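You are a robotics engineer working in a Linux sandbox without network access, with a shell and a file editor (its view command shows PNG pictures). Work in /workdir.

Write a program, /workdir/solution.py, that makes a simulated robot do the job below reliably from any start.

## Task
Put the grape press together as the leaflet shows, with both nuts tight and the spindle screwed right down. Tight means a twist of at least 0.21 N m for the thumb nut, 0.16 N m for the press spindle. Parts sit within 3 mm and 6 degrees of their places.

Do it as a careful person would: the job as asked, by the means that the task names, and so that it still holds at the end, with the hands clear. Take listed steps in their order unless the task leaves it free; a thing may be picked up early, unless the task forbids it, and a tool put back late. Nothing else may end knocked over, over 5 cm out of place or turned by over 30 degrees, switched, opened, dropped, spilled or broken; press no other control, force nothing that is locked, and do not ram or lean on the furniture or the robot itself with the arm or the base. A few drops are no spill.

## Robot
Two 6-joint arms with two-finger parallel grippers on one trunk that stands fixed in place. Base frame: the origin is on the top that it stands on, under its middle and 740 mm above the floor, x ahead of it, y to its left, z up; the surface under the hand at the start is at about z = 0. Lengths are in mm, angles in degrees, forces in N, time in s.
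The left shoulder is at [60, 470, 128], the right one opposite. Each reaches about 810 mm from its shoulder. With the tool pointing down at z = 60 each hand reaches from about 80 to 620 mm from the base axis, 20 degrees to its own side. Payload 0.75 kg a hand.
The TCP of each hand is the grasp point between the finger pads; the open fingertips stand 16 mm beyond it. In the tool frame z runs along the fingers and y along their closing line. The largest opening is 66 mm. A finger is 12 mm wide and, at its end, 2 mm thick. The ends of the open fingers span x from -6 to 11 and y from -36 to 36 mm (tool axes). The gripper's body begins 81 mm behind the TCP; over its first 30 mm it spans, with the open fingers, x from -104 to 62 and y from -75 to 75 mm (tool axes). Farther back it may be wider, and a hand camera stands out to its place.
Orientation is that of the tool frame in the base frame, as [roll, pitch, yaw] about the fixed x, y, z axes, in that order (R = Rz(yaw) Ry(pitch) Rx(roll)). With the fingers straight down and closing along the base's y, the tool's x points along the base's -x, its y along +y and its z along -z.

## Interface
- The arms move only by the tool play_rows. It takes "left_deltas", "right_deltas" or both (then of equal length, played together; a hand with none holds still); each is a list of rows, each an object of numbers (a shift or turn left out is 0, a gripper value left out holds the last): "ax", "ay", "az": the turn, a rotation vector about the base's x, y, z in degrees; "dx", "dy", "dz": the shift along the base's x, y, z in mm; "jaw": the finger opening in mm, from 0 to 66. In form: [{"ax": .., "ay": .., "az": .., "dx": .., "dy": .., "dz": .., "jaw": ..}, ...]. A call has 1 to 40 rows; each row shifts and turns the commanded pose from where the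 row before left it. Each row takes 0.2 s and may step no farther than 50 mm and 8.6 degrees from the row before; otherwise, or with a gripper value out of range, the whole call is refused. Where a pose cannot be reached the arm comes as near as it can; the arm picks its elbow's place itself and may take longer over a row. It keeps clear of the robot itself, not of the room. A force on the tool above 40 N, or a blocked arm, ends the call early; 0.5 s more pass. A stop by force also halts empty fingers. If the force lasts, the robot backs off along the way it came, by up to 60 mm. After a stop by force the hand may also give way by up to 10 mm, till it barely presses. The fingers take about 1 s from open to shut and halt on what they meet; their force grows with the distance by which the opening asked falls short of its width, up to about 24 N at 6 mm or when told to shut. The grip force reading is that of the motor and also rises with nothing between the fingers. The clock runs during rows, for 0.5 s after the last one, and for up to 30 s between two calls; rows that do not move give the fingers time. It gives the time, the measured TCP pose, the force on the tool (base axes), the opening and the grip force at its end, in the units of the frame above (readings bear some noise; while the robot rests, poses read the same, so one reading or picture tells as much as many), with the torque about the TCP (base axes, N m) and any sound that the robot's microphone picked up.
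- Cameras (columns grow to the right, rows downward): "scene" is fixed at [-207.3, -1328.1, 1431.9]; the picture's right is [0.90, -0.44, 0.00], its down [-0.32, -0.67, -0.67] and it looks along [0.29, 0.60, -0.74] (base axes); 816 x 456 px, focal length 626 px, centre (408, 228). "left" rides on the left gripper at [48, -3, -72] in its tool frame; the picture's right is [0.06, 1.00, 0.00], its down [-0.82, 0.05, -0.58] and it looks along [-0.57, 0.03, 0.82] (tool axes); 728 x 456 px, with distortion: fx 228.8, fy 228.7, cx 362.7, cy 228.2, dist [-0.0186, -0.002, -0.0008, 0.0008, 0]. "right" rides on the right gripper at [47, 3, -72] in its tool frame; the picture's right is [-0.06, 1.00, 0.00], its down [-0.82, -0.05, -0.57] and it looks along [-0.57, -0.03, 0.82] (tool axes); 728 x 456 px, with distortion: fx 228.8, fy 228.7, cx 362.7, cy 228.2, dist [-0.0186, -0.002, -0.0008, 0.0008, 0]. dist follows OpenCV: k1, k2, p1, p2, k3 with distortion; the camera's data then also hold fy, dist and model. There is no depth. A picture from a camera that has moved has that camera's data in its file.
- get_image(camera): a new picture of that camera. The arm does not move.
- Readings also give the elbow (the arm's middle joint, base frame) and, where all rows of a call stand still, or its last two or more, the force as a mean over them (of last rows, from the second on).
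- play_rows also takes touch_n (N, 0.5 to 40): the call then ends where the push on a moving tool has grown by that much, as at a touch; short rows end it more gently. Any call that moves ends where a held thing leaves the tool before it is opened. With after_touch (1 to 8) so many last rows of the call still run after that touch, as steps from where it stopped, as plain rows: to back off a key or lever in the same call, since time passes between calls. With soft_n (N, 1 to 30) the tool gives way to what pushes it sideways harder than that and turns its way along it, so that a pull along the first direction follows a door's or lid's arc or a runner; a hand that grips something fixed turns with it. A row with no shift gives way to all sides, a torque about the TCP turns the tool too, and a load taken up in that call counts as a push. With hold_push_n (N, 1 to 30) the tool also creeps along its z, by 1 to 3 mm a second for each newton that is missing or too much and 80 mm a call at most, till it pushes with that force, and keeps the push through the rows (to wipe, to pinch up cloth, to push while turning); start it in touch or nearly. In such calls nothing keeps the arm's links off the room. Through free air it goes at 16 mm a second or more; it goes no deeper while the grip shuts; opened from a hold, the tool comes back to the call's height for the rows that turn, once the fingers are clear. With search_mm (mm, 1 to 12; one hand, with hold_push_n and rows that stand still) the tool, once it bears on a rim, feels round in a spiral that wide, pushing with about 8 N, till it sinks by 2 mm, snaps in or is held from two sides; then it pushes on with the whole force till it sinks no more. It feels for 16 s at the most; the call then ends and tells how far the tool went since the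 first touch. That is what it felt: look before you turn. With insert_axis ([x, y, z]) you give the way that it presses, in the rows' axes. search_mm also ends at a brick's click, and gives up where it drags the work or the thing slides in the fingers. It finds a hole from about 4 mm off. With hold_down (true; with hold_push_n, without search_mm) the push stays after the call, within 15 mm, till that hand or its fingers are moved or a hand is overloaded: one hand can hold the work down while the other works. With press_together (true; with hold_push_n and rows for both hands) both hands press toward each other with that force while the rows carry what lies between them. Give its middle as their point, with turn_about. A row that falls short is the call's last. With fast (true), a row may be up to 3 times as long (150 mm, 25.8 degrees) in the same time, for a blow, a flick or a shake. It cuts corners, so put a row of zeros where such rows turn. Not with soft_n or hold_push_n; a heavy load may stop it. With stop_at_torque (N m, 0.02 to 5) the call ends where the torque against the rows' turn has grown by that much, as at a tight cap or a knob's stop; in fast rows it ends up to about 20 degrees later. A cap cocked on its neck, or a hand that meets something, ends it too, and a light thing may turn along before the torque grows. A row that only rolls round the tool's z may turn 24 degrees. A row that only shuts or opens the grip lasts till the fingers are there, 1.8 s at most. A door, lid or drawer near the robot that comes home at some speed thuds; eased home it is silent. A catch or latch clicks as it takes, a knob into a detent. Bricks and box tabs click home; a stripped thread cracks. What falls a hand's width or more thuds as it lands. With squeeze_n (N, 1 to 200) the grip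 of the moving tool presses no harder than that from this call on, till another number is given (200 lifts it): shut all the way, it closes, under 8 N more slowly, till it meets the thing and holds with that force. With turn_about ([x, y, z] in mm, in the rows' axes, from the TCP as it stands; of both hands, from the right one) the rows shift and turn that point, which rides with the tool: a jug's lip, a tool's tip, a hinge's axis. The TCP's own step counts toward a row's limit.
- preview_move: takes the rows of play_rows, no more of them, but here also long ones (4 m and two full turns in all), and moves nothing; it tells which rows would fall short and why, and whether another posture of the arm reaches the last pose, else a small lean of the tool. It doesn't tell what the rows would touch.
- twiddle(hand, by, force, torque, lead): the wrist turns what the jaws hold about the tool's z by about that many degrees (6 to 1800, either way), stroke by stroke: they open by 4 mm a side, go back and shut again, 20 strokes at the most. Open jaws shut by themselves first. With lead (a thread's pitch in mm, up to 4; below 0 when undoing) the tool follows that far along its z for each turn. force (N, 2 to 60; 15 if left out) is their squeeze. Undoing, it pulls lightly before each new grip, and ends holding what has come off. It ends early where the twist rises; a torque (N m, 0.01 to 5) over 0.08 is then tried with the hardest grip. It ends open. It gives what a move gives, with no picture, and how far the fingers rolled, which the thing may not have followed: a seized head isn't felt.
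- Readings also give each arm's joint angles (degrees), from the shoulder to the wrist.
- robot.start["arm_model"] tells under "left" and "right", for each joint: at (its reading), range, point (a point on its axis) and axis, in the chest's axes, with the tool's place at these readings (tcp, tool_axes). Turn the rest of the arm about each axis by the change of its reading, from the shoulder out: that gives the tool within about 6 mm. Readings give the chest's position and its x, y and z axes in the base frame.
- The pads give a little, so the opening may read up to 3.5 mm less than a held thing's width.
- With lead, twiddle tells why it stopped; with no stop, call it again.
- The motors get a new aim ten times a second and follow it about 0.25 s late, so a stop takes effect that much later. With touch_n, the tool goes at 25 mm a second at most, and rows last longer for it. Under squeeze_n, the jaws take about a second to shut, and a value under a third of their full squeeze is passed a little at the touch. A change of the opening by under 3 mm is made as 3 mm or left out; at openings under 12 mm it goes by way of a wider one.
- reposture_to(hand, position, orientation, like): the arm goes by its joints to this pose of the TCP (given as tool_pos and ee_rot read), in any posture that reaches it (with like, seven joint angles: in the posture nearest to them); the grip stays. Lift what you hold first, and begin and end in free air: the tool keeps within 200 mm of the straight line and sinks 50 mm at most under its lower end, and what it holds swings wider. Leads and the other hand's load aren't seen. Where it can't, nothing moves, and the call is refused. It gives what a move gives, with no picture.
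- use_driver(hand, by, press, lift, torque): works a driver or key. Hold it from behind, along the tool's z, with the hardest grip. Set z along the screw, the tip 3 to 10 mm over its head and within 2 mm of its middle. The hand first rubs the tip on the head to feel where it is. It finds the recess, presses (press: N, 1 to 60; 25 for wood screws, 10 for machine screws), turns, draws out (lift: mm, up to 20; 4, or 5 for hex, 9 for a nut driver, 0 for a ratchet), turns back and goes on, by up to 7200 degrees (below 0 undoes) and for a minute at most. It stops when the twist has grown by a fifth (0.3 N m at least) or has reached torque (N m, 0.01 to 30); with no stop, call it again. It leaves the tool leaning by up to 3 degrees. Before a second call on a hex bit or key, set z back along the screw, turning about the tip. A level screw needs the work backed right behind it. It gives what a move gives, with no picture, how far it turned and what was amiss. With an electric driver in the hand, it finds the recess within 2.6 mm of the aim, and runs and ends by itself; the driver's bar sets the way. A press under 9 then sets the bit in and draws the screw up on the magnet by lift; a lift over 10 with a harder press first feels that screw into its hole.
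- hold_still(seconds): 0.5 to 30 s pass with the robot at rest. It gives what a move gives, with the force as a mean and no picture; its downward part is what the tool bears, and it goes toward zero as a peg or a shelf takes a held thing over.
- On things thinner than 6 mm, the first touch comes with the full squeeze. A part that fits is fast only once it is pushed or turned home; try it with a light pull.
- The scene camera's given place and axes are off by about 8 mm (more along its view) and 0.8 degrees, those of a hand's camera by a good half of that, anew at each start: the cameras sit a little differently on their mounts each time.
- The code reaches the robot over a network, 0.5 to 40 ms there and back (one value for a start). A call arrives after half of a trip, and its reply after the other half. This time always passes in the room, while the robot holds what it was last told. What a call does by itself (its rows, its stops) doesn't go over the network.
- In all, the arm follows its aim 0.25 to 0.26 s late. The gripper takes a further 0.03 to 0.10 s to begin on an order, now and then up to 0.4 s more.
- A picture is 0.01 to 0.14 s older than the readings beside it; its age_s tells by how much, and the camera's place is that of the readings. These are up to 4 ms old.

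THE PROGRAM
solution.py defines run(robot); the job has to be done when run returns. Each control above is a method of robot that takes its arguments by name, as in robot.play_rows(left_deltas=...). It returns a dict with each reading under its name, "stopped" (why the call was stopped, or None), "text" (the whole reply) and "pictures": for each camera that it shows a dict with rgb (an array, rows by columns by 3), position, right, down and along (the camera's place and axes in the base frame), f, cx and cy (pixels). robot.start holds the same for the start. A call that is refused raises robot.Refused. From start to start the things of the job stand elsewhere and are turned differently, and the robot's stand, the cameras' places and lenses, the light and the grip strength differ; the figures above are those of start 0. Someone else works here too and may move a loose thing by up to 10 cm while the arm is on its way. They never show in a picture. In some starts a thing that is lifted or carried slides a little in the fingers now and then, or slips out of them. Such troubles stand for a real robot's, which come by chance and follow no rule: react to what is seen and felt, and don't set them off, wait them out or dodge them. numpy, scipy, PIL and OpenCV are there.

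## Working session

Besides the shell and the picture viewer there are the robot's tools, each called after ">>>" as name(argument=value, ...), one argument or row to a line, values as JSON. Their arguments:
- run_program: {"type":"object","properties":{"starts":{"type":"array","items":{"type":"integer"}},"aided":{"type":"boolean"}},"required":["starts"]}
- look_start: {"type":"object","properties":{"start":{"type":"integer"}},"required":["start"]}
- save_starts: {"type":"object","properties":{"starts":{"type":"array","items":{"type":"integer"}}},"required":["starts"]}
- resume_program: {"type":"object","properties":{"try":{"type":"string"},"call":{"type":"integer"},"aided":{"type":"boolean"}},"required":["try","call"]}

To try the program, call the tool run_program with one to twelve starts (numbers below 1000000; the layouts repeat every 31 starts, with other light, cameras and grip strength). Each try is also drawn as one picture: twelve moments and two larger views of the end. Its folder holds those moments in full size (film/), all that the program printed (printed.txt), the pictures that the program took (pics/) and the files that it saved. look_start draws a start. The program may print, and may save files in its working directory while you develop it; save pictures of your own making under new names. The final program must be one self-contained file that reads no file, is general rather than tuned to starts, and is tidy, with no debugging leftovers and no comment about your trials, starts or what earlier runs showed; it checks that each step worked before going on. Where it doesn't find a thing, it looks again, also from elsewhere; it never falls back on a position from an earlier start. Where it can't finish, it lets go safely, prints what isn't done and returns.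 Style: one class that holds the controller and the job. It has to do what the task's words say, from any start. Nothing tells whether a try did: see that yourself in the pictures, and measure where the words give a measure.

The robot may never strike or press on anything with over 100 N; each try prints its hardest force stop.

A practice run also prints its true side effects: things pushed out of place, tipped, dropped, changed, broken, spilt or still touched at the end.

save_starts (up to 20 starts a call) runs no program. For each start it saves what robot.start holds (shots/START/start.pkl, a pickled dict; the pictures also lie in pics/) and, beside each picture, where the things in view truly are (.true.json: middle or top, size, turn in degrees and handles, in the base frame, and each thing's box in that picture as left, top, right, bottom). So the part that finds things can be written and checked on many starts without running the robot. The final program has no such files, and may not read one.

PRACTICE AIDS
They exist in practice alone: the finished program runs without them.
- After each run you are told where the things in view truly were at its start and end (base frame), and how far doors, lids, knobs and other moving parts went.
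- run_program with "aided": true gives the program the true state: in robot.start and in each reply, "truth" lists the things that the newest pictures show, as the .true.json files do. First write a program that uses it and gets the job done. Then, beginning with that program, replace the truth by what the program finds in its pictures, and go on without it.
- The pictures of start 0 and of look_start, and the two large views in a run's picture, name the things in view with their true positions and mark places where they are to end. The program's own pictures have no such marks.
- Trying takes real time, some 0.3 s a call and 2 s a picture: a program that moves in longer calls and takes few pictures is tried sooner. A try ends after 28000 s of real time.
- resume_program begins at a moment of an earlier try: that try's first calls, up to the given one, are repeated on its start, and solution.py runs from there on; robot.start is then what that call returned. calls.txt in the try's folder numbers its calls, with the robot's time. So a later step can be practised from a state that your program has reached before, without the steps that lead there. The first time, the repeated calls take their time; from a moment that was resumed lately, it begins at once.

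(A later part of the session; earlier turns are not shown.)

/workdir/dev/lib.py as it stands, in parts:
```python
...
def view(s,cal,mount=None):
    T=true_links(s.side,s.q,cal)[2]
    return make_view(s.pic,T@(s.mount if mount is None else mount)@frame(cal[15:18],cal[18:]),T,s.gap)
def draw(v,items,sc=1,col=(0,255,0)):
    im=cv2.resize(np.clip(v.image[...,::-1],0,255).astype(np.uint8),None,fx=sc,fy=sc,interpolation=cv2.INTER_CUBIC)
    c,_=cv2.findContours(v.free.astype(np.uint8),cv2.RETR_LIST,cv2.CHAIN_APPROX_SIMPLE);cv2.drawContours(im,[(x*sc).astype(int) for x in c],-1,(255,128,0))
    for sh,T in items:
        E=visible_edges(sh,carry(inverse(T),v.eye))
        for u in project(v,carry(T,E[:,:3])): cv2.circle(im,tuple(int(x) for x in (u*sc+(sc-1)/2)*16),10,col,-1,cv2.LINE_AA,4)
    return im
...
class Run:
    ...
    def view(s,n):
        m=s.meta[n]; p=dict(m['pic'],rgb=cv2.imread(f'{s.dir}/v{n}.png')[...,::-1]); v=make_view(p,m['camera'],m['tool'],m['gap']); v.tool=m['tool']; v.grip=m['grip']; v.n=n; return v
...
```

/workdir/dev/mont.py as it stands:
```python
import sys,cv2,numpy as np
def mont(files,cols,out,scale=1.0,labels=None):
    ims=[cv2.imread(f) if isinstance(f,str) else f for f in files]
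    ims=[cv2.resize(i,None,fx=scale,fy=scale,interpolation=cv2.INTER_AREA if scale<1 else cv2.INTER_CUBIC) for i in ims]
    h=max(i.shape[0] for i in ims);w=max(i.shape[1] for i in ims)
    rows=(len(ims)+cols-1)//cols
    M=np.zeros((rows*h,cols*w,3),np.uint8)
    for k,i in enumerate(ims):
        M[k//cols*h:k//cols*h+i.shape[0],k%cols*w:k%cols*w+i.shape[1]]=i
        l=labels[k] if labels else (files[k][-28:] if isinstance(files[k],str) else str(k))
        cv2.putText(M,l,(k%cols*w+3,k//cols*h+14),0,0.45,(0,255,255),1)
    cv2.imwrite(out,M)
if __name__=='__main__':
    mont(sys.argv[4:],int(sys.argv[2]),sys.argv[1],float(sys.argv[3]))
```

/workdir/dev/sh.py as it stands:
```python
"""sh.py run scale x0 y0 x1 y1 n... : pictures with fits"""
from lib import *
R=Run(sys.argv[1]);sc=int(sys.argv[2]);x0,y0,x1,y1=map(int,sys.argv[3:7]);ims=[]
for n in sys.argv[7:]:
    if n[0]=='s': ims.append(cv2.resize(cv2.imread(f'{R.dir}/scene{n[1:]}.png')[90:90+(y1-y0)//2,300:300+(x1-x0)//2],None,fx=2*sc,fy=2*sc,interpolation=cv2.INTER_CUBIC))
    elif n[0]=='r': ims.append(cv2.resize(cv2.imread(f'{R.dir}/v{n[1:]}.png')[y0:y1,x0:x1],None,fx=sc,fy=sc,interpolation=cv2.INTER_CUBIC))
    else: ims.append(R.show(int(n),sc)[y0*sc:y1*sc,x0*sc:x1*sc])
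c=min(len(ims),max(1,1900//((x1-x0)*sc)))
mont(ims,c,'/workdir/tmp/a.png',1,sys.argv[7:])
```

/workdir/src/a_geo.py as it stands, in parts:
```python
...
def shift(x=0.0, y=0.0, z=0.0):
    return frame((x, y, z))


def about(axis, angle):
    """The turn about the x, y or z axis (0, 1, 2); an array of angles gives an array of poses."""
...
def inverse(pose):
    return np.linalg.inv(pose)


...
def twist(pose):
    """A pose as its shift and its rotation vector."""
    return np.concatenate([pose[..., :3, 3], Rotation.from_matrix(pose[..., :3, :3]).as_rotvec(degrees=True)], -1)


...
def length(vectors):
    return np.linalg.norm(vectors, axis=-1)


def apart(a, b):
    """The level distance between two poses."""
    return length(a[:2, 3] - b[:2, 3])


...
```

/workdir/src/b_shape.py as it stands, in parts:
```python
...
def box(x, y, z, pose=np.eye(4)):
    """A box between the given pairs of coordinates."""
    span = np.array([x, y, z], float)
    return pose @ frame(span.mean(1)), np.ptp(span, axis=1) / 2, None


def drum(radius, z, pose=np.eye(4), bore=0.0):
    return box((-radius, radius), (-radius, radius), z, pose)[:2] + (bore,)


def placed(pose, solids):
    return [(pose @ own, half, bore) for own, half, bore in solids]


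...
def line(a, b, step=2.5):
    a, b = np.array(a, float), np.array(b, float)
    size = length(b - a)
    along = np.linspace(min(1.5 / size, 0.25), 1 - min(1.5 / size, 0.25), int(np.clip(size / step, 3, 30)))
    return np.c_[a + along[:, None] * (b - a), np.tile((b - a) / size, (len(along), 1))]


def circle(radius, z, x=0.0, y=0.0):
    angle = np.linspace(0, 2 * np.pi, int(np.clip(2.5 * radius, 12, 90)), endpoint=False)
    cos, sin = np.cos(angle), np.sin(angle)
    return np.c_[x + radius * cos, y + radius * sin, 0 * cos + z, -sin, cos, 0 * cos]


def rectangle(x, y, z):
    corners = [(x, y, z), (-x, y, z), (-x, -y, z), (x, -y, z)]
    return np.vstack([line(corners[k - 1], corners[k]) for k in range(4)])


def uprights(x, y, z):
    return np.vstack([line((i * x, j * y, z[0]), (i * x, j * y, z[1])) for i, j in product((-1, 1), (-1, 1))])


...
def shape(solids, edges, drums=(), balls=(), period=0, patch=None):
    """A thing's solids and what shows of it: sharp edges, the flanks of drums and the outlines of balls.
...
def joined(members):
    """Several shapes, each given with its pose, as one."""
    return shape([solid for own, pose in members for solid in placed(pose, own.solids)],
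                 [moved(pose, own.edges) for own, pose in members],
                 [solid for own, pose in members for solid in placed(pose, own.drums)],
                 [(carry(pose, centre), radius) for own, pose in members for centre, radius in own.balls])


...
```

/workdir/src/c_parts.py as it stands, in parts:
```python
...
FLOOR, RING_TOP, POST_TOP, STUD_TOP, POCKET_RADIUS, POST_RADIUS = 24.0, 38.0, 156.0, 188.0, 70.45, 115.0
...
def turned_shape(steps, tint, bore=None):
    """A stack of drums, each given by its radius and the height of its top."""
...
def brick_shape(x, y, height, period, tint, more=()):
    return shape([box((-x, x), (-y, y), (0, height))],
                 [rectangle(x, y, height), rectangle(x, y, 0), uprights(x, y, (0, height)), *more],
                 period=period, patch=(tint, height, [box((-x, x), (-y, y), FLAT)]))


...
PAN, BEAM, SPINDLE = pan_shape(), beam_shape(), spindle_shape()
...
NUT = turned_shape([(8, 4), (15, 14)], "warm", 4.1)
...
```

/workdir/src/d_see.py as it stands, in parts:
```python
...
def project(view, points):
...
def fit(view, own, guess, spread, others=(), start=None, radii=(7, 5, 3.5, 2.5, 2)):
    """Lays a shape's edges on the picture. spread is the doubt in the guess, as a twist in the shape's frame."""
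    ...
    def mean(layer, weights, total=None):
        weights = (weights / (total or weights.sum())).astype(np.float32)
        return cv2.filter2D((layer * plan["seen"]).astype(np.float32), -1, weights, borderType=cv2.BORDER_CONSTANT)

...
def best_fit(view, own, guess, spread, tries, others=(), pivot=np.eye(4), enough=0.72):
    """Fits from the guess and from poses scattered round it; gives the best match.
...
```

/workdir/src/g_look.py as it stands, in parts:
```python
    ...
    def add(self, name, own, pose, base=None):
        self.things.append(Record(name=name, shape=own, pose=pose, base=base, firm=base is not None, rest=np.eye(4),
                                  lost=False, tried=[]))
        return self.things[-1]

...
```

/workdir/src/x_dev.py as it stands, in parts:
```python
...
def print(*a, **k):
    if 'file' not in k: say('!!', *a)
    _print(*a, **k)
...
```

```bash
cd /workdir/dev; cat > t20.py <<'E'
from lib import *
import re
cases=[]
for run in ('041_start7','042_start3','042_start4','042_start6'):
    R=Run(run); on=False; log=open(R.dir+'/log.txt').read().split('\n'); spans=[]
    for l in log:
        m=re.match(r'== (.*) call (\d+)',l)
        if m:
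            if on: spans.append((a,int(m[2])))
            on=m[1]=='on thumb nut'; a=int(m[2])
    for n in sorted(R.meta):
        if any(a<n<=b for a,b in spans):
            fs=[f for f in R.fits if f[0]==n and f[2]=='NUT']; gs=[f for f in R.fits if f[0]==n and f[2]=='group']
            if len(fs)==1 and gs: cases.append((R,n,fs[0],gs[-1]))
if __name__=='__main__':
  def nut(r,bore=4.1,low=True):
    s=turned_shape([(8,4),(r,14)],'warm',bore); return s
  for R,n,f,g in cases:
    v=R.view(n); line=f'{R.dir[-8:]} {n} d{length(v.eye-f[6][:3,3]):.0f} pan {g[5]:.2f} old {f[5]:.2f} z{(inverse(g[4])@f[4])[2,3]:.1f} |'
    for own in (NUT,nut(14.7)):
        r=best_fit(v,own,f[6],(2,2,3,0.7,0.7,10),10,enough=0.7)
        line+=f' {r.match:.2f} {(inverse(g[4])@r.pose)[:3,3].round(1)}' if r.pose is not None else ' none'
    print(line)
E
python t20.py
```

```text
1_start7 657 d121 pan 0.55 old 0.72 z176.2 | 0.73 [115.2  -0.1 175.9] 0.72 [116.1   0.7 177.1]
1_start7 660 d103 pan 0.50 old 0.68 z176.8 | 0.70 [116.1   0.4 177.1] 0.68 [116.6   1.3 178. ]
1_start7 678 d106 pan 0.50 old 0.71 z175.7 | 0.71 [115.9   0.1 175.7] 0.67 [116.5   0.9 176.5]
1_start7 696 d106 pan 0.49 old 0.64 z173.9 | 0.68 [115.9  -0.  174.2] 0.65 [116.4   0.8 175.1]
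1_start7 716 d102 pan 0.50 old 0.60 z172.9 | 0.60 [115.8  -0.2 172.9] 0.56 [116.3   0.6 173.7]
1_start7 733 d106 pan 0.49 old 0.64 z171.5 | 0.63 [115.7  -0.6 171.2] 0.59 [116.2   0.2 172.1]
1_start7 753 d106 pan 0.49 old 0.63 z170.4 | 0.63 [115.5  -0.4 170.2] 0.59 [116.1   0.3 171. ]
1_start7 781 d104 pan 0.47 old 0.67 z169.0 | 0.66 [115.5  -0.2 168.9] 0.61 [115.9   0.8 169.9]
1_start7 786 d103 pan 0.52 old 0.64 z168.9 | 0.65 [115.4   0.3 168.8] 0.63 [115.9   0.9 169.5]
1_start7 849 d123 pan 0.58 old 0.78 z175.3 | 0.78 [-115.5   -0.7  175.2] 0.84 [-116.    -0.1  176.9]
1_start7 852 d110 pan 0.62 old 0.74 z176.4 | 0.71 [-115.4   -0.4  176.2] 0.71 [-115.8   -1.2  177.5]
1_start7 858 d106 pan 0.62 old 0.70 z175.6 | 0.70 [-115.2   -0.6  175.4] 0.73 [-115.7   -1.3  176.9]
1_start7 863 d107 pan 0.61 old 0.71 z174.2 | 0.71 [-115.3   -0.4  173.7] 0.72 [-115.7   -1.1  175.2]
1_start7 868 d109 pan 0.63 old 0.67 z172.5 | 0.71 [-115.2   -0.4  172. ] 0.67 [-115.7   -1.1  173.5]
1_start7 874 d109 pan 0.61 old 0.69 z171.0 | 0.69 [-115.5   -0.2  170.8] 0.68 [-115.9   -1.   172.2]
1_start7 879 d110 pan 0.62 old 0.70 z169.3 | 0.68 [-115.2   -0.4  169.1] 0.69 [-115.7   -1.3  170.7]
1_start7 885 d111 pan 0.59 old 0.74 z167.3 | 0.72 [-115.7   -0.8  167.3] 0.71 [-116.3   -0.2  168.8]
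1_start7 905 d122 pan 0.56 old 0.81 z167.3 | 0.76 [-115.2   -0.9  167.1] 0.76 [-115.7   -0.2  168.9]
1_start7 908 d110 pan 0.63 old 0.71 z169.1 | 0.70 [-115.4   -0.5  168.8] 0.67 [-115.7   -1.3  170.2]
1_start7 912 d114 pan 0.59 old 0.50 z171.2 | 0.74 [-113.6   -1.1  168.6] 0.74 [-114.2   -0.5  170.1]
2_start3 661 d125 pan 0.52 old 0.80 z176.0 | 0.82 [115.6  -0.3 175.7] 0.85 [115.9  -1.  177.3]
2_start3 664 d108 pan 0.50 old 0.39 z172.2 | 0.72 [117.9   0.2 174.6] 0.70 [118.5   0.8 176. ]
2_start3 672 d125 pan 0.53 old 0.79 z175.9 | 0.83 [115.3  -0.3 175.7] 0.86 [115.6  -1.  177.4]
2_start3 675 d107 pan 0.51 old 0.37 z173.2 | 0.69 [117.2   0.6 175.1] 0.67 [117.8   1.1 176.4]
2_start3 684 d123 pan 0.53 old 0.81 z176.3 | 0.82 [115.4  -0.3 175.9] 0.84 [115.7  -1.  177.7]
2_start3 687 d107 pan 0.53 old 0.32 z173.1 | 0.70 [117.    1.4 175.7] 0.69 [117.5   1.8 176.8]
2_start3 695 d124 pan 0.52 old 0.81 z176.0 | 0.81 [115.3  -0.3 175.6] 0.87 [115.5  -1.  177.4]
2_start3 698 d108 pan 0.54 old 0.37 z172.7 | 0.74 [117.6   0.4 174.9] 0.70 [118.1   0.9 176.1]
2_start3 707 d125 pan 0.53 old 0.80 z176.3 | 0.82 [115.4  -0.3 175.9] 0.82 [115.7  -1.  177.6]
2_start3 710 d109 pan 0.52 old 0.35 z172.8 | 0.74 [117.3   0.7 175. ] 0.71 [117.9   1.2 176.3]
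2_start3 719 d123 pan 0.53 old 0.82 z176.1 | 0.84 [115.4  -0.3 175.8] 0.85 [115.6  -0.9 177.5]
2_start3 722 d108 pan 0.51 old 0.37 z173.1 | 0.71 [117.2   0.9 175.1] 0.67 [117.8   1.4 176.5]
2_start3 731 d123 pan 0.53 old 0.80 z176.1 | 0.82 [115.4  -0.3 176. ] 0.84 [115.7  -1.  177.7]
2_start3 734 d109 pan 0.53 old 0.37 z175.1 | 0.71 [115.3   1.6 176.8] 0.70 [115.8   2.1 178. ]
2_start4 762 d113 pan 0.50 old 0.75 z175.8 | 0.79 [-113.5    0.6  175.3] 0.79 [-114.     1.   176.8]
2_start4 765 d101 pan 0.47 old 0.63 z177.0 | 0.63 [-113.8    0.6  177.3] 0.61 [-114.    -0.   178.4]
2_start4 771 d97 pan 0.47 old 0.63 z175.7 | 0.63 [-113.8    0.5  175.9] 0.64 [-113.9   -0.1  176.8]
2_start4 776 d99 pan 0.45 old 0.57 z174.2 | 0.56 [-113.9    0.5  174.5] 0.56 [-114.    -0.3  175.4]
2_start4 781 d99 pan 0.45 old 0.61 z172.2 | 0.61 [-113.9    0.5  172.4] 0.59 [-114.1   -0.2  173.6]
2_start4 787 d98 pan 0.47 old 0.53 z171.1 | 0.54 [-113.8    0.5  171.3] 0.52 [-113.9   -0.2  172.3]
2_start4 793 d102 pan 0.46 old 0.66 z167.2 | 0.68 [-115.3    0.3  167.9] 0.71 [-115.8    0.7  169.2]
2_start4 852 d110 pan 0.33 old 0.71 z176.7 | 0.72 [116.5   0.9 176.1] 0.70 [115.6  -0.2 177.3]
2_start4 855 d88 pan 0.31 old 0.59 z175.0 | 0.58 [116.2   1.1 174.9] 0.55 [116.    0.5 175.3]
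2_start4 883 d91 pan 0.27 old 0.59 z173.7 | 0.60 [116.3   1.3 173.4] 0.57 [115.9   0.3 174.1]
2_start4 909 d91 pan 0.29 old 0.53 z171.5 | 0.53 [116.    1.3 171.4] 0.54 [115.3   0.1 172.3]
2_start4 934 d91 pan 0.29 old 0.50 z169.4 | 0.51 [115.9   1.8 169.2] 0.48 [115.4   0.8 169.9]
2_start4 959 d92 pan 0.33 old 0.48 z167.8 | 0.47 [117.    2.5 166.8] 0.46 [115.2   0.4 168.3]
2_start4 972 d96 pan 0.36 old 0.58 z171.1 | 0.61 [114.1  -0.5 170.9] 0.59 [113.4  -1.5 171.8]
2_start4 994 d109 pan 0.14 old 0.25 z168.6 | 0.34 [119.4  -3.4 167.7] 0.34 [118.8  -4.2 168.5]
2_start4 1002 d109 pan 0.17 old 0.29 z167.1 | 0.28 [123.3  -2.  166. ] 0.30 [122.4  -3.  167.5]
2_start4 1009 d109 pan 0.16 old 0.28 z167.9 | 0.29 [115.5   1.1 171.8] 0.30 [118.3  -4.5 170.6]
2_start4 1016 d110 pan 0.15 old 0.27 z166.9 | 0.27 [120.8  -1.8 166.8] 0.30 [120.2  -2.6 167.8]
2_start4 1023 d108 pan 0.16 old 0.23 z167.5 | 0.27 [116.5  -1.3 167. ] 0.27 [118.4  -4.3 170.2]
2_start4 1031 d109 pan 0.16 old 0.24 z167.7 | 0.30 [122.4  -2.9 167.7] 0.31 [118.7   2.  169. ]
2_start6 650 d130 pan 0.43 old 0.64 z177.8 | 0.82 [116.9   0.8 176.5] 0.81 [116.2   0.2 177.7]
2_start6 653 d112 pan 0.45 old 0.53 z176.9 | 0.79 [116.7   1.  175.6] 0.78 [116.4   0.2 176.4]
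2_start6 668 d110 pan 0.46 old 0.60 z176.0 | 0.74 [116.7   1.1 173.8] 0.75 [116.2   0.1 175.1]
2_start6 680 d110 pan 0.47 old 0.50 z173.8 | 0.74 [116.7   1.2 172.2] 0.74 [116.3   0.2 173.4]
2_start6 692 d111 pan 0.47 old 0.53 z172.4 | 0.68 [116.6   0.9 171.1] 0.68 [116.2   0.3 171.9]
2_start6 706 d110 pan 0.46 old 0.50 z170.6 | 0.72 [116.4   1.  169.4] 0.70 [116.3   0.7 169.8]
2_start6 720 d112 pan 0.34 old 0.55 z169.9 | 0.70 [116.7   1.  168.8] 0.66 [116.    0.4 169.8]
2_start6 764 d129 pan 0.51 old 0.82 z177.0 | 0.82 [-114.     1.3  176.9] 0.81 [-114.4    0.7  178.6]
2_start6 767 d112 pan 0.36 old 0.63 z175.9 | 0.66 [-115.2    1.3  175.8] 0.68 [-114.4    1.3  177.2]
2_start6 773 d111 pan 0.38 old 0.69 z174.9 | 0.70 [-115.4    1.3  174.4] 0.72 [-114.6    1.2  175.9]
2_start6 778 d112 pan 0.39 old 0.64 z173.1 | 0.64 [-114.9    1.1  172.9] 0.69 [-114.2    1.1  174.4]
2_start6 784 d111 pan 0.26 old 0.22 z173.9 | 0.68 [-113.1   -0.2  173.2] 0.70 [-112.4   -0.2  174.6]
2_start6 793 d129 pan 0.52 old 0.77 z172.5 | 0.77 [-114.     1.3  172.3] 0.75 [-114.4    0.7  174. ]
2_start6 796 d112 pan 0.35 old 0.66 z172.1 | 0.69 [-115.1    1.4  172.1] 0.68 [-114.2    1.2  173.7]
2_start6 802 d111 pan 0.38 old 0.66 z170.8 | 0.60 [-115.2    1.2  170.2] 0.63 [-114.4    1.1  171.8]
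2_start6 808 d113 pan 0.53 old 0.66 z169.4 | 0.66 [-113.9    1.   169.3] 0.64 [-114.2    0.2  170.9]
2_start6 827 d129 pan 0.52 old 0.82 z169.3 | 0.73 [-113.7    1.4  169.2] 0.70 [-114.2    0.7  171.1]
2_start6 830 d111 pan 0.37 old 0.63 z169.2 | 0.64 [-115.     1.2  169.4] 0.62 [-114.1    1.1  170.9]
2_start6 834 d116 pan 0.53 old 0.67 z168.9 | 0.70 [-114.     1.2  169. ] 0.69 [-114.4    0.5  170.6]
```

```bash
cd /workdir/dev; cat > t21.py <<'E'
from lib import *
import re
def stud_end():
    end=np.vstack([rectangle(131.8,15.8,20),rectangle(131.8,15.8,0),uprights(131.8,15.8,(0,20))])
    edges=[line((85,y,z),(131.8,y,z),2) for y,z in product((-15.8,15.8),(0,20))]+[line((131.8,-15.8,z),(131.8,15.8,z),2) for z in (0,20)]
    stud=drum(4,(20,38),shift(115))
    return joined([(shape([box((0,131.8),(-15.8,15.8),(0,20)),stud],edges+3*[circle(3.2,38,115)],[stud]),shift(-115,0,-38))])
END=stud_end()
if __name__=='__main__':
  ims=[];tags=[]
  for run,ns in (('042_start43',[1035,737,747]),('042_start4',None),('042_start3',None),('042_start6',None),('041_start7',None)):
    R=Run(run)
    if ns is None:
        ns=[n for n in sorted(R.meta) if R.meta[n]['grip'] is not None and any(f[0]==n and f[2]=='NUT' for f in R.fits)]
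        ns=[n for k,n in enumerate(ns) if k==0 or n-ns[k-1]>25]
    for n in ns:
        v=R.view(n); gs=[f for f in R.fits if f[0]==n and f[2]=='group']; N=[f[4] for f in R.fits if f[0]==n and f[2]=='NUT'][0]
        if not gs: continue
        P=gs[0][4]; S=min((P@about(2,a)@shift(115,0,188) for a in (0,180)),key=lambda S:apart(S,N))
        r=best_fit(v,END,S,(2.5,2.5,1,0.3,0.3,0.7),10,placed(N,NUT.solids) if n!=1035 else [],enough=0.8)
        if r.pose is None: print(run,n,'none'); continue
        print(run,n,'pan %.2f'%gs[0][5],'%.2f/%.2f'%(r.match,r.share),twist(inverse(S)@r.pose).round(1),np.sqrt(np.diag(r.doubt))[:3].round(2),'view',round(np.degrees(np.arccos((v.eye-S[:3,3])[2]/length(v.eye-S[:3,3])))),round(length(v.eye-S[:3,3])))
        im=draw(v,[(END,r.pose)],4); c=project(v,S[:3,3]).astype(int).clip(45,None); ims.append(im[(c[1]-45)*4:(c[1]+45)*4,(c[0]-45)*4:(c[0]+45)*4]); tags.append(f'{run[-2:]} {n}')
  mont(ims,5,'/workdir/tmp/a.png',1,tags)
E
python t21.py
```

```text
042_start43 1035 pan 0.45 0.59/1.00 [ 0.5  0.6 -0.9 -0.   0.   0.1] [0.17 0.43 0.76] view 32 168
042_start43 737 pan 0.55 0.58/1.00 [ 0.9  0.  -0.8  0.   0.1 -0.1] [0.33 1.19 0.64] view 68 223
042_start43 747 pan 0.54 0.58/1.00 [ 1.1  0.3 -0.6  0.   0.  -0.1] [0.34 1.23 0.64] view 68 223
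042_start4 740 pan 0.51 0.65/0.73 [ 3.3  0.  -0.5  0.1 -0.  -0.1] [0.18 0.16 0.77] view 21 112
042_start4 815 pan 0.59 0.42/0.96 [-1.7  0.1  1.3 -0.2  0.   0.1] [0.58 0.22 0.47] view 53 106
042_start3 612 pan 0.58 0.64/0.22 [ 0.  -0.4  0.  -0.  -0.  -0. ] [0.31 0.28 0.93] view 0 126
042_start6 615 pan 0.45 0.58/1.00 [ 0.2 -1.3 -1.3  0.2 -0.  -0.3] [0.16 0.36 0.47] view 45 108
042_start6 743 pan 0.55 0.77/0.12 [0.5 0.6 0.1 0.  0.  0.2] [0.35 0.35 0.97] view 5 127
041_start7 629 pan 0.49 0.64/1.00 [-0.6  0.8 -1.6  0.   0.2  0.2] [0.25 0.24 0.47] view 44 114
```

View /workdir/tmp/a.png

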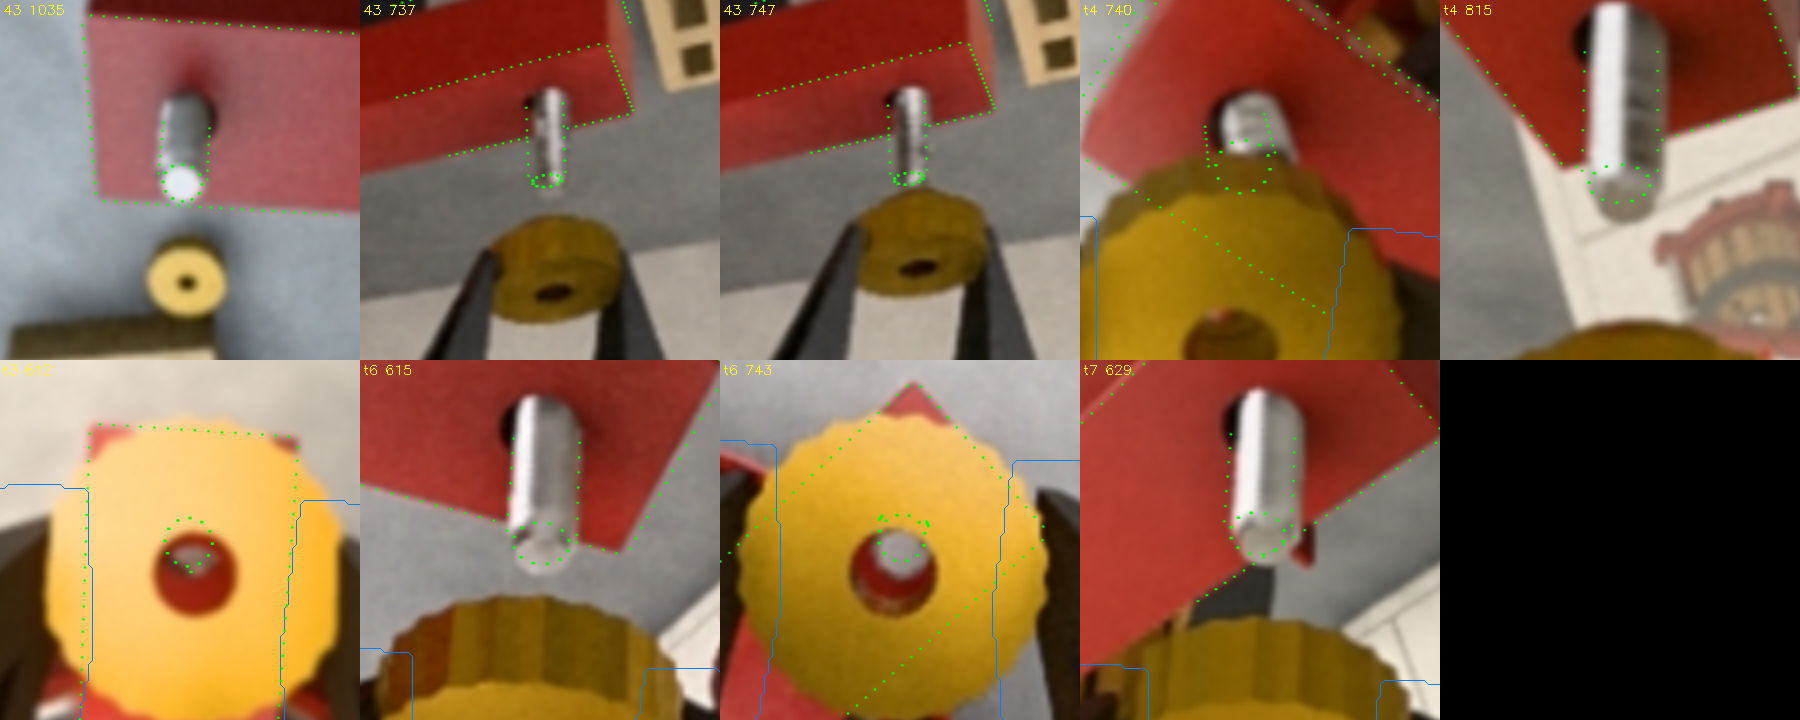

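```bash
cd /workdir/dev; python - <<'E'
from lib import *
from collections import Counter
c=Counter()
for run in ('042_start43','042_start4','042_start3','042_start6','041_start7'):
    R=Run(run)
    for n,m in R.meta.items():
        for o in m['truth'] or []:
            if any(k in o['name'] for k in ('crossbar','nut','pan','spindle')) and o['centre'][2]>90 and m['grip'] is None: c[run[-2:],o['name'][-8:],tuple(o['foot_top_z']),tuple(o.get('size',()))]+=1
for k,v in sorted(c.items()): print(k,v)
E
python sh.py 042_start4 4 260 90 470 230 r740 r815
```

```text
('43', 'crossbar', (150.0, 178.0), (264.0, 32.0, 28.0)) 40
('43', 'ress pan', (0.0, 188.0), (262.0, 222.0, 188.0)) 127
('t3', 'crossbar', (150.0, 178.0), (264.0, 32.0, 28.0)) 18
('t3', 'ress pan', (0.0, 188.0), (262.0, 222.0, 188.0)) 111
('t4', 'crossbar', (150.0, 178.0), (264.0, 32.0, 28.0)) 28
('t4', 'humb nut', (168.0, 182.0), (30.0, 30.0, 14.0)) 33
('t4', 'humb nut', (169.0, 183.0), (30.0, 30.0, 14.0)) 1
('t4', 'humb nut', (170.0, 184.0), (30.0, 30.0, 14.0)) 1
('t4', 'humb nut', (172.0, 186.0), (30.0, 30.0, 14.0)) 1
('t4', 'humb nut', (174.0, 188.0), (30.0, 30.0, 14.0)) 1
('t4', 'humb nut', (176.0, 190.0), (30.0, 30.0, 14.0)) 4
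('t4', 'humb nut', (189.0, 203.0), (30.0, 30.0, 14.0)) 1
('t4', 'humb nut', (195.0, 210.0), (30.0, 30.0, 14.0)) 1
('t4', 'humb nut', (197.0, 214.0), (30.0, 30.0, 14.0)) 1
('t4', 'humb nut', (198.0, 212.0), (30.0, 30.0, 14.0)) 1
('t4', 'humb nut', (204.0, 219.0), (30.0, 30.0, 14.0)) 1
('t4', 'ress pan', (-2.0, 195.0), (262.0, 222.0, 188.0)) 1
('t4', 'ress pan', (-1.0, 190.0), (262.0, 222.0, 188.0)) 1
('t4', 'ress pan', (0.0, 188.0), (262.0, 222.0, 188.0)) 145
('t6', 'crossbar', (150.0, 178.0), (264.0, 32.0, 28.0)) 29
('t6', 'humb nut', (168.0, 182.0), (30.0, 30.0, 14.0)) 34
('t6', 'humb nut', (169.0, 183.0), (30.0, 30.0, 14.0)) 1
('t6', 'humb nut', (171.0, 185.0), (30.0, 30.0, 14.0)) 4
('t6', 'humb nut', (172.0, 186.0), (30.0, 30.0, 14.0)) 1
('t6', 'humb nut', (174.0, 188.0), (30.0, 30.0, 14.0)) 1
('t6', 'humb nut', (176.0, 190.0), (30.0, 30.0, 14.0)) 4
('t6', 'ress pan', (0.0, 188.0), (262.0, 222.0, 188.0)) 130
('t7', 'crossbar', (150.0, 178.0), (264.0, 32.0, 28.0)) 34
('t7', 'humb nut', (168.0, 182.0), (30.0, 30.0, 14.0)) 12
('t7', 'humb nut', (176.0, 190.0), (30.0, 30.0, 14.0)) 3
('t7', 'ress pan', (0.0, 188.0), (262.0, 222.0, 188.0)) 138
```

View /workdir/tmp/a.png

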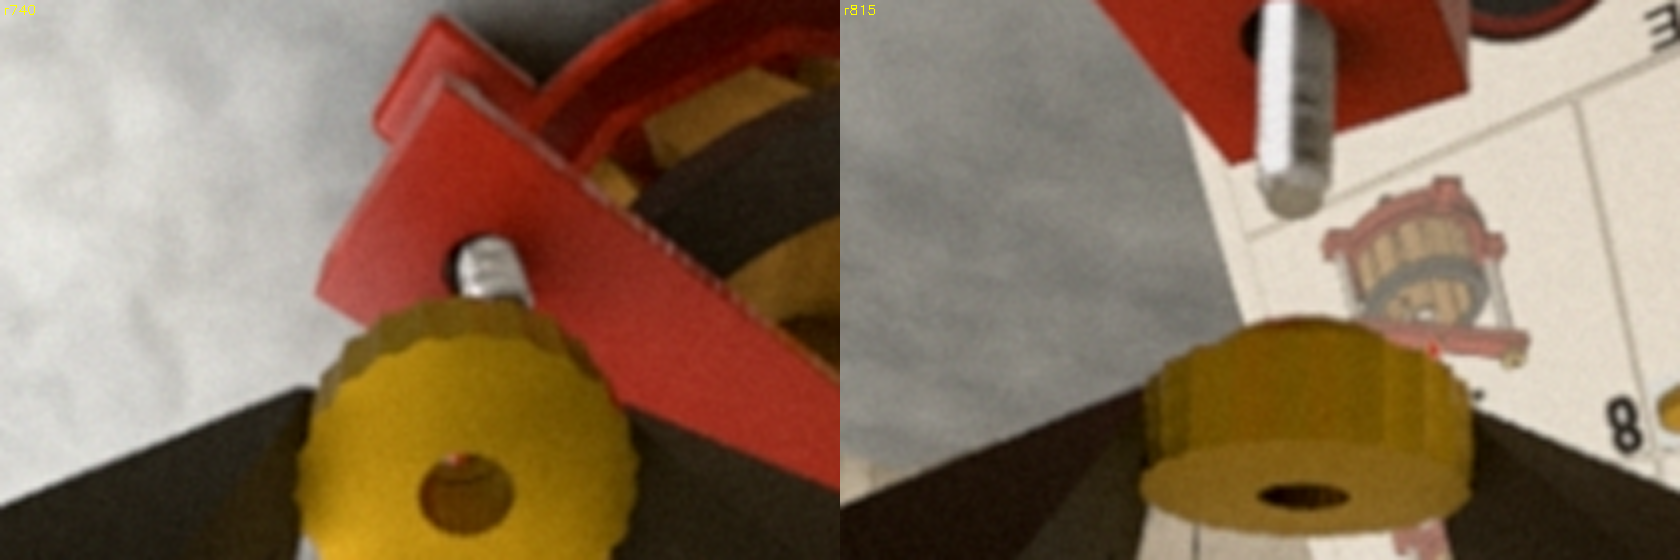

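```bash
cd /workdir/dev; cat > t22.py <<'E'
from lib import *
from t21 import *
def END_(t=18,hl=132,hw=16,tip=3.0,ch=1.0,k=3,low=True):
    zs=(0,t) if low else (t,)
    edges=[line((85,y,z),(hl,y,z),2) for y,z in product((-hw,hw),zs)]+[line((hl,-hw,z),(hl,hw,z),2) for z in zs]
    stud=drum(4,(t,38-ch),shift(115))
    return joined([(shape([box((0,hl),(-hw,hw),(0,t)),stud],edges+k*[circle(tip,38,115)],k*[stud]),shift(-115,0,-38))])
def beam_(t,hl=131.8,hw=15.8,top=28):
    beam = brick_shape(hl, hw, t, 180, "red", [circle(14, top), circle(6.2, top)]+ [circle(4.5, t, side * POST_RADIUS) for side in (-1, 1)]+ [line((-70, y, z), (70, y, z)) for y, z in product((-hw, hw), (0, t))])
    beam.drums = [drum(14, (t, top))]; beam.solids += beam.drums; return beam
cases=[];bc=[]
for run,ns in (('042_start43',[1035,737,747]),('042_start4',[740,815]),('042_start6',[615]),('041_start7',[629]),('042_start3',[])):
    R=Run(run)
    for n in ns:
        v=R.view(n); P=[f for f in R.fits if f[0]==n and f[2]=='group'][0][4]; N=[f[4] for f in R.fits if f[0]==n and f[2]=='NUT'][0]
        cases.append((v,min((P@about(2,a)@shift(115,0,188) for a in (0,180)),key=lambda S:apart(S,N)),placed(N,NUT.solids) if n!=1035 else []))
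    seen=set()
    for f in R.fits:
        if f[2]=='BEAM' and f[5]>0.5 and f[0] not in seen: seen.add(f[0]); bc.append((R.view(f[0]),f[4]))
if __name__=='__main__':
  print(len(bc))
  for t,hl,hw in ((20,131.8,15.8),(19,131.8,15.8),(18,131.8,15.8),(17,131.8,15.8),(18,132,16),(18,131.5,15.5)):
    print('beam',t,hl,hw,np.mean([best_fit(v,beam_(t,hl,hw),P,(2,2,2,2,2,2),3).match for v,P in bc[::2]]).round(3))
  for kw in (dict(t=20),dict(),dict(t=17),dict(hl=131.5,hw=15.5),dict(hl=131,hw=15),dict(tip=2.5),dict(tip=3.4,ch=0.6),dict(ch=2),dict(low=False),dict(k=1)):
    rs=[best_fit(v,END_(**kw),S,(2.5,2.5,1.5,0.3,0.3,0.7),12,o,enough=0.9) for v,S,o in cases]
    print(kw,np.mean([r.match for r in rs]).round(3),np.round([r.match for r in rs],2),' '.join(str(twist(inverse(c[1])@r.pose)[:3].round(1)) for c,r in zip(cases,rs)))
E
python t22.py
```

```text
72
beam 20 131.8 15.8 0.77
beam 19 131.8 15.8 0.789
beam 18 131.8 15.8 0.798
beam 17 131.8 15.8 0.762
beam 18 132 16 0.794
beam 18 131.5 15.5 0.759
{'t': 20} 0.577 [0.55 0.56 0.55 0.65 0.53 0.57 0.62] [ 0.6  1.1 -1.2] [ 4.7 -1.2 -1.3] [ 0.9 -0.6 -0.9] [ 1.3 -1.3  0.9] [0.5 0.1 2.4] [ 0.6 -2.2 -0.4] [ 0.5  0.4 -2.2]
{} 0.677 [0.76 0.62 0.61 0.65 0.68 0.78 0.64] [ 0.8  2.1 -2.2] [ 1.9 -2.9  0.2] [ 0.5 -4.  -0.5] [ 1.3 -1.3  0.8] [0.1 0.  2.9] [ 0.7 -2.5 -0.8] [ 1.3  1.2 -0. ]
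{'t': 17} 0.664 [0.63 0.68 0.69 0.65 0.67 0.67 0.67] [ 0.7  1.7 -1.1] [ 1.4 -2.8  0.8] [ 0.5 -1.1  1.7] [ 1.2 -1.2  0.7] [ 0.9 -0.3  2.3] [ 0.6 -2.3 -0.3] [1.5 1.5 1.7]
{'hl': 131.5, 'hw': 15.5} 0.681 [0.81 0.64 0.65 0.64 0.61 0.83 0.58] [ 0.7  0.8 -0.3] [ 1.2 -2.3  0.5] [ 1.1 -2.8  0.1] [ 0.1 -0.4  0.8] [-0.7  0.5  2.9] [ 0.3 -1.2  0.5] [ 1.8  1.7 -0.1]
{'hl': 131, 'hw': 15} 0.685 [0.77 0.68 0.67 0.69 0.54 0.77 0.67] [ 0.8 -0.2  0.9] [ 1.8 -1.4  0.9] [ 1.6 -1.9  0.4] [ 0.6 -0.8 -0.8] [-0.6  0.6  1.2] [ 0.1 -0.2  1.5] [0.5 0.5 0.8]
{'tip': 2.5} 0.624 [0.67 0.62 0.59 0.66 0.52 0.67 0.64] [ 0.7  1.8 -1.5] [ 4.8 -3.6 -0.3] [ 0.5 -3.6 -0.2] [ 1.3 -1.2 -0.1] [0.1 0.  2.8] [ 0.7 -2.6 -1. ] [ 1.2  1.2 -0.4]
{'tip': 3.4, 'ch': 0.6} 0.658 [0.73 0.65 0.64 0.64 0.59 0.74 0.63] [ 0.6  2.  -2. ] [ 1.8 -3.1  0.1] [ 0.7 -4.1 -0.5] [ 1.3 -1.2  1.6] [ 0.3 -0.   2.5] [ 0.8 -2.8 -1.4] [1.2 1.2 0.1]
{'ch': 2} 0.679 [0.76 0.62 0.61 0.66 0.68 0.8  0.64] [ 0.8  2.  -2.2] [ 2.  -2.8  0.2] [ 0.6 -4.  -0.5] [ 1.3 -1.3  0.9] [0.  0.1 3. ] [ 0.7 -2.5 -0.8] [ 1.2  1.2 -0.1]
{'low': False} 0.686 [0.75 0.59 0.63 0.73 0.66 0.75 0.68] [ 0.8  2.1 -2.4] [ 1.  -1.8  0.6] [-2.9 -1.   0.8] [ 1.3 -1.3  1.1] [0.1 0.  2.9] [ 0.7 -2.7 -1. ] [0.7 0.7 1. ]
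{'k': 1} 0.732 [0.81 0.72 0.72 0.69 0.63 0.78 0.78] [ 0.4  2.1 -2.1] [ 0.4 -3.5 -0.1] [ 0.3 -3.6 -0.2] [ 1.4  0.3 -1. ] [-0.2  0.1  3.1] [-0.2 -2.9 -1.5] [-0.7  1.4  0.2]
```

```bash
cd /workdir/dev; for r in ../runs/0[2-4]*_start*; do [ -f $r/trace.txt ] && echo -n "$(basename $r | sed 's/.*start//'):$(awk '{for(i=1;i<=NF;i++) if($i=="g" && $(i+1)>9 && $(i+1)<34 && $(i+2)>12){s+=$(i+2);n++}} END{if(n) printf "%.0f", s/n}' $r/trace.txt) "; done | tr ' ' '\n' | sort -u | tr '\n' ' '; cat sub.py
cat > t23.py <<'E'
from lib import *
import re
for run in ('041_start7','042_start6','038_'):
    R=Run(run); on=False; spans=[]
    for l in open(R.dir+'/log.txt'):
        m=re.match(r'== (.*) call (\d+)',l)
        if m:
            if on: spans.append((a,int(m[2])))
            on=m[1]=='on spindle'; a=int(m[2])
    for n in sorted(R.meta):
        if any(a<n<=b for a,b in spans):
            fs=[f for f in R.fits if f[0]==n and f[2]=='SPINDLE']; gs=[f for f in R.fits if f[0]==n and f[2]=='group']
            if fs and gs:
                f=max(fs,key=lambda f:f[5]); g=gs[-1]; v=R.view(n)
                r=best_fit(v,SPINDLE,f[6],(1.5,1.5,3,0.7,0.7,10),8,enough=0.6)
                print(run,n,len(fs),'pan %.2f old %.2f'%(g[5],f[5]),(inverse(g[4])@f[4])[:3,3].round(1),'new %.2f'%r.match,(inverse(g[4])@r.pose)[:3,3].round(1))
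E
python t23.py
```

```text
0: 0:24 11: 12: 12:33 13: 14: 1:33 2:30 31:24 3:26 43:33 4: 4:24 5: 6: 6:27 7: 7:33 def sub(f,*pairs):
    f='/workdir/src/'+f;s=open(f).read()
    for a,b in pairs:
        assert s.count(a)==1,(f,a,s.count(a))
        s=s.replace(a,b)
    open(f,'w').write(s)
def cut(f,start,end,new):
    f='/workdir/src/'+f;s=open(f).read()
    assert s.count(start)==1,(start,s.count(start))
    a=s.index(start);b=s.index(end,a+1) if end else len(s)
    open(f,'w').write(s[:a]+new+s[b:])
041_start7 963 3 pan 0.55 old 0.55 [ -0.4   0.7 138.8] new 0.62 [ -0.4   0.4 139.2]
041_start7 969 1 pan 0.43 old 0.64 [ -1.2   1.  138.6] new 0.70 [ -1.9   1.3 139.3]
041_start7 971 1 pan 0.54 old 0.64 [ -0.7   0.7 138.2] new 0.62 [ -1.    1.1 138.3]
041_start7 981 1 pan 0.55 old 0.54 [ -0.7   0.6 136.3] new 0.55 [ -1.3   0.3 136.9]
041_start7 991 1 pan 0.55 old 0.50 [ -0.7   0.6 133.8] new 0.55 [ -1.2   0.4 134.1]
041_start7 1001 1 pan 0.57 old 0.47 [ -0.7   0.7 131.3] new 0.50 [ -1.4   0.3 131.8]
041_start7 1012 1 pan 0.57 old 0.52 [ -0.6   0.7 129.1] new 0.51 [ -1.    0.7 129.3]
041_start7 1039 3 pan 0.52 old 0.45 [ -1.    0.7 128.4] new 0.49 [ -1.2   0.6 127.6]
041_start7 1042 1 pan 0.45 old 0.58 [ -1.5   0.8 129.5] new 0.58 [ -2.2   0.6 129.6]
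041_start7 1044 1 pan 0.59 old 0.49 [ -1.    0.7 128.5] new 0.48 [ -1.2   0.7 128.6]
041_start7 1050 1 pan 0.57 old 0.51 [ -1.1   0.8 129.3] new 0.51 [ -1.7   0.7 129.3]
042_start6 868 3 pan 0.51 old 0.61 [ -0.3   0.2 139.1] new 0.62 [ -0.6   0.6 138.8]
042_start6 871 1 pan 0.44 old 0.61 [ -0.4  -0.  139.7] new 0.61 [ -0.8  -0.2 139.8]
042_start6 873 1 pan 0.45 old 0.61 [ -0.5  -0.1 139.5] new 0.61 [ -0.9  -0.3 139.6]
042_start6 883 1 pan 0.52 old 0.56 [ -0.2   0.2 136.2] new 0.58 [ -0.2   0.2 136.4]
042_start6 893 1 pan 0.49 old 0.58 [ -0.2   0.2 133.9] new 0.56 [ -0.1   0.1 134. ]
042_start6 903 1 pan 0.49 old 0.58 [ -0.2   0.1 131. ] new 0.56 [  0.1   0.3 131. ]
042_start6 915 1 pan 0.50 old 0.64 [ -0.2  -0.  129.1] new 0.63 [ -0.3  -0.1 129. ]
042_start6 920 1 pan 0.47 old 0.66 [  0.    0.1 128.4] new 0.64 [  0.4  -0.1 128.4]
038_ 739 3 pan 0.70 old 0.65 [  0.3  -0.2 139.4] new 0.65 [  0.1  -0.4 139.7]
038_ 744 1 pan 0.68 old 0.69 [  0.4  -0.2 139.1] new 0.70 [  0.7  -0.2 139.2]
038_ 746 1 pan 0.65 old 0.64 [  0.3  -0.  138.6] new 0.64 [  0.5   0.2 138.6]
038_ 757 1 pan 0.65 old 0.60 [  0.1  -0.4 136.5] new 0.63 [ -0.1  -0.5 136.4]
038_ 767 1 pan 0.65 old 0.58 [  0.2  -0.3 133.8] new 0.59 [  0.   -0.4 133.8]
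038_ 777 1 pan 0.65 old 0.64 [  0.3  -0.3 131.7] new 0.63 [  0.2  -0.4 131.7]
038_ 788 1 pan 0.65 old 0.59 [  0.2  -0.4 128.7] new 0.58 [ -0.1  -0.  129.1]
038_ 793 1 pan 0.64 old 0.53 [  0.3  -0.1 129.5] new 0.60 [  1.    0.2 129. ]
```

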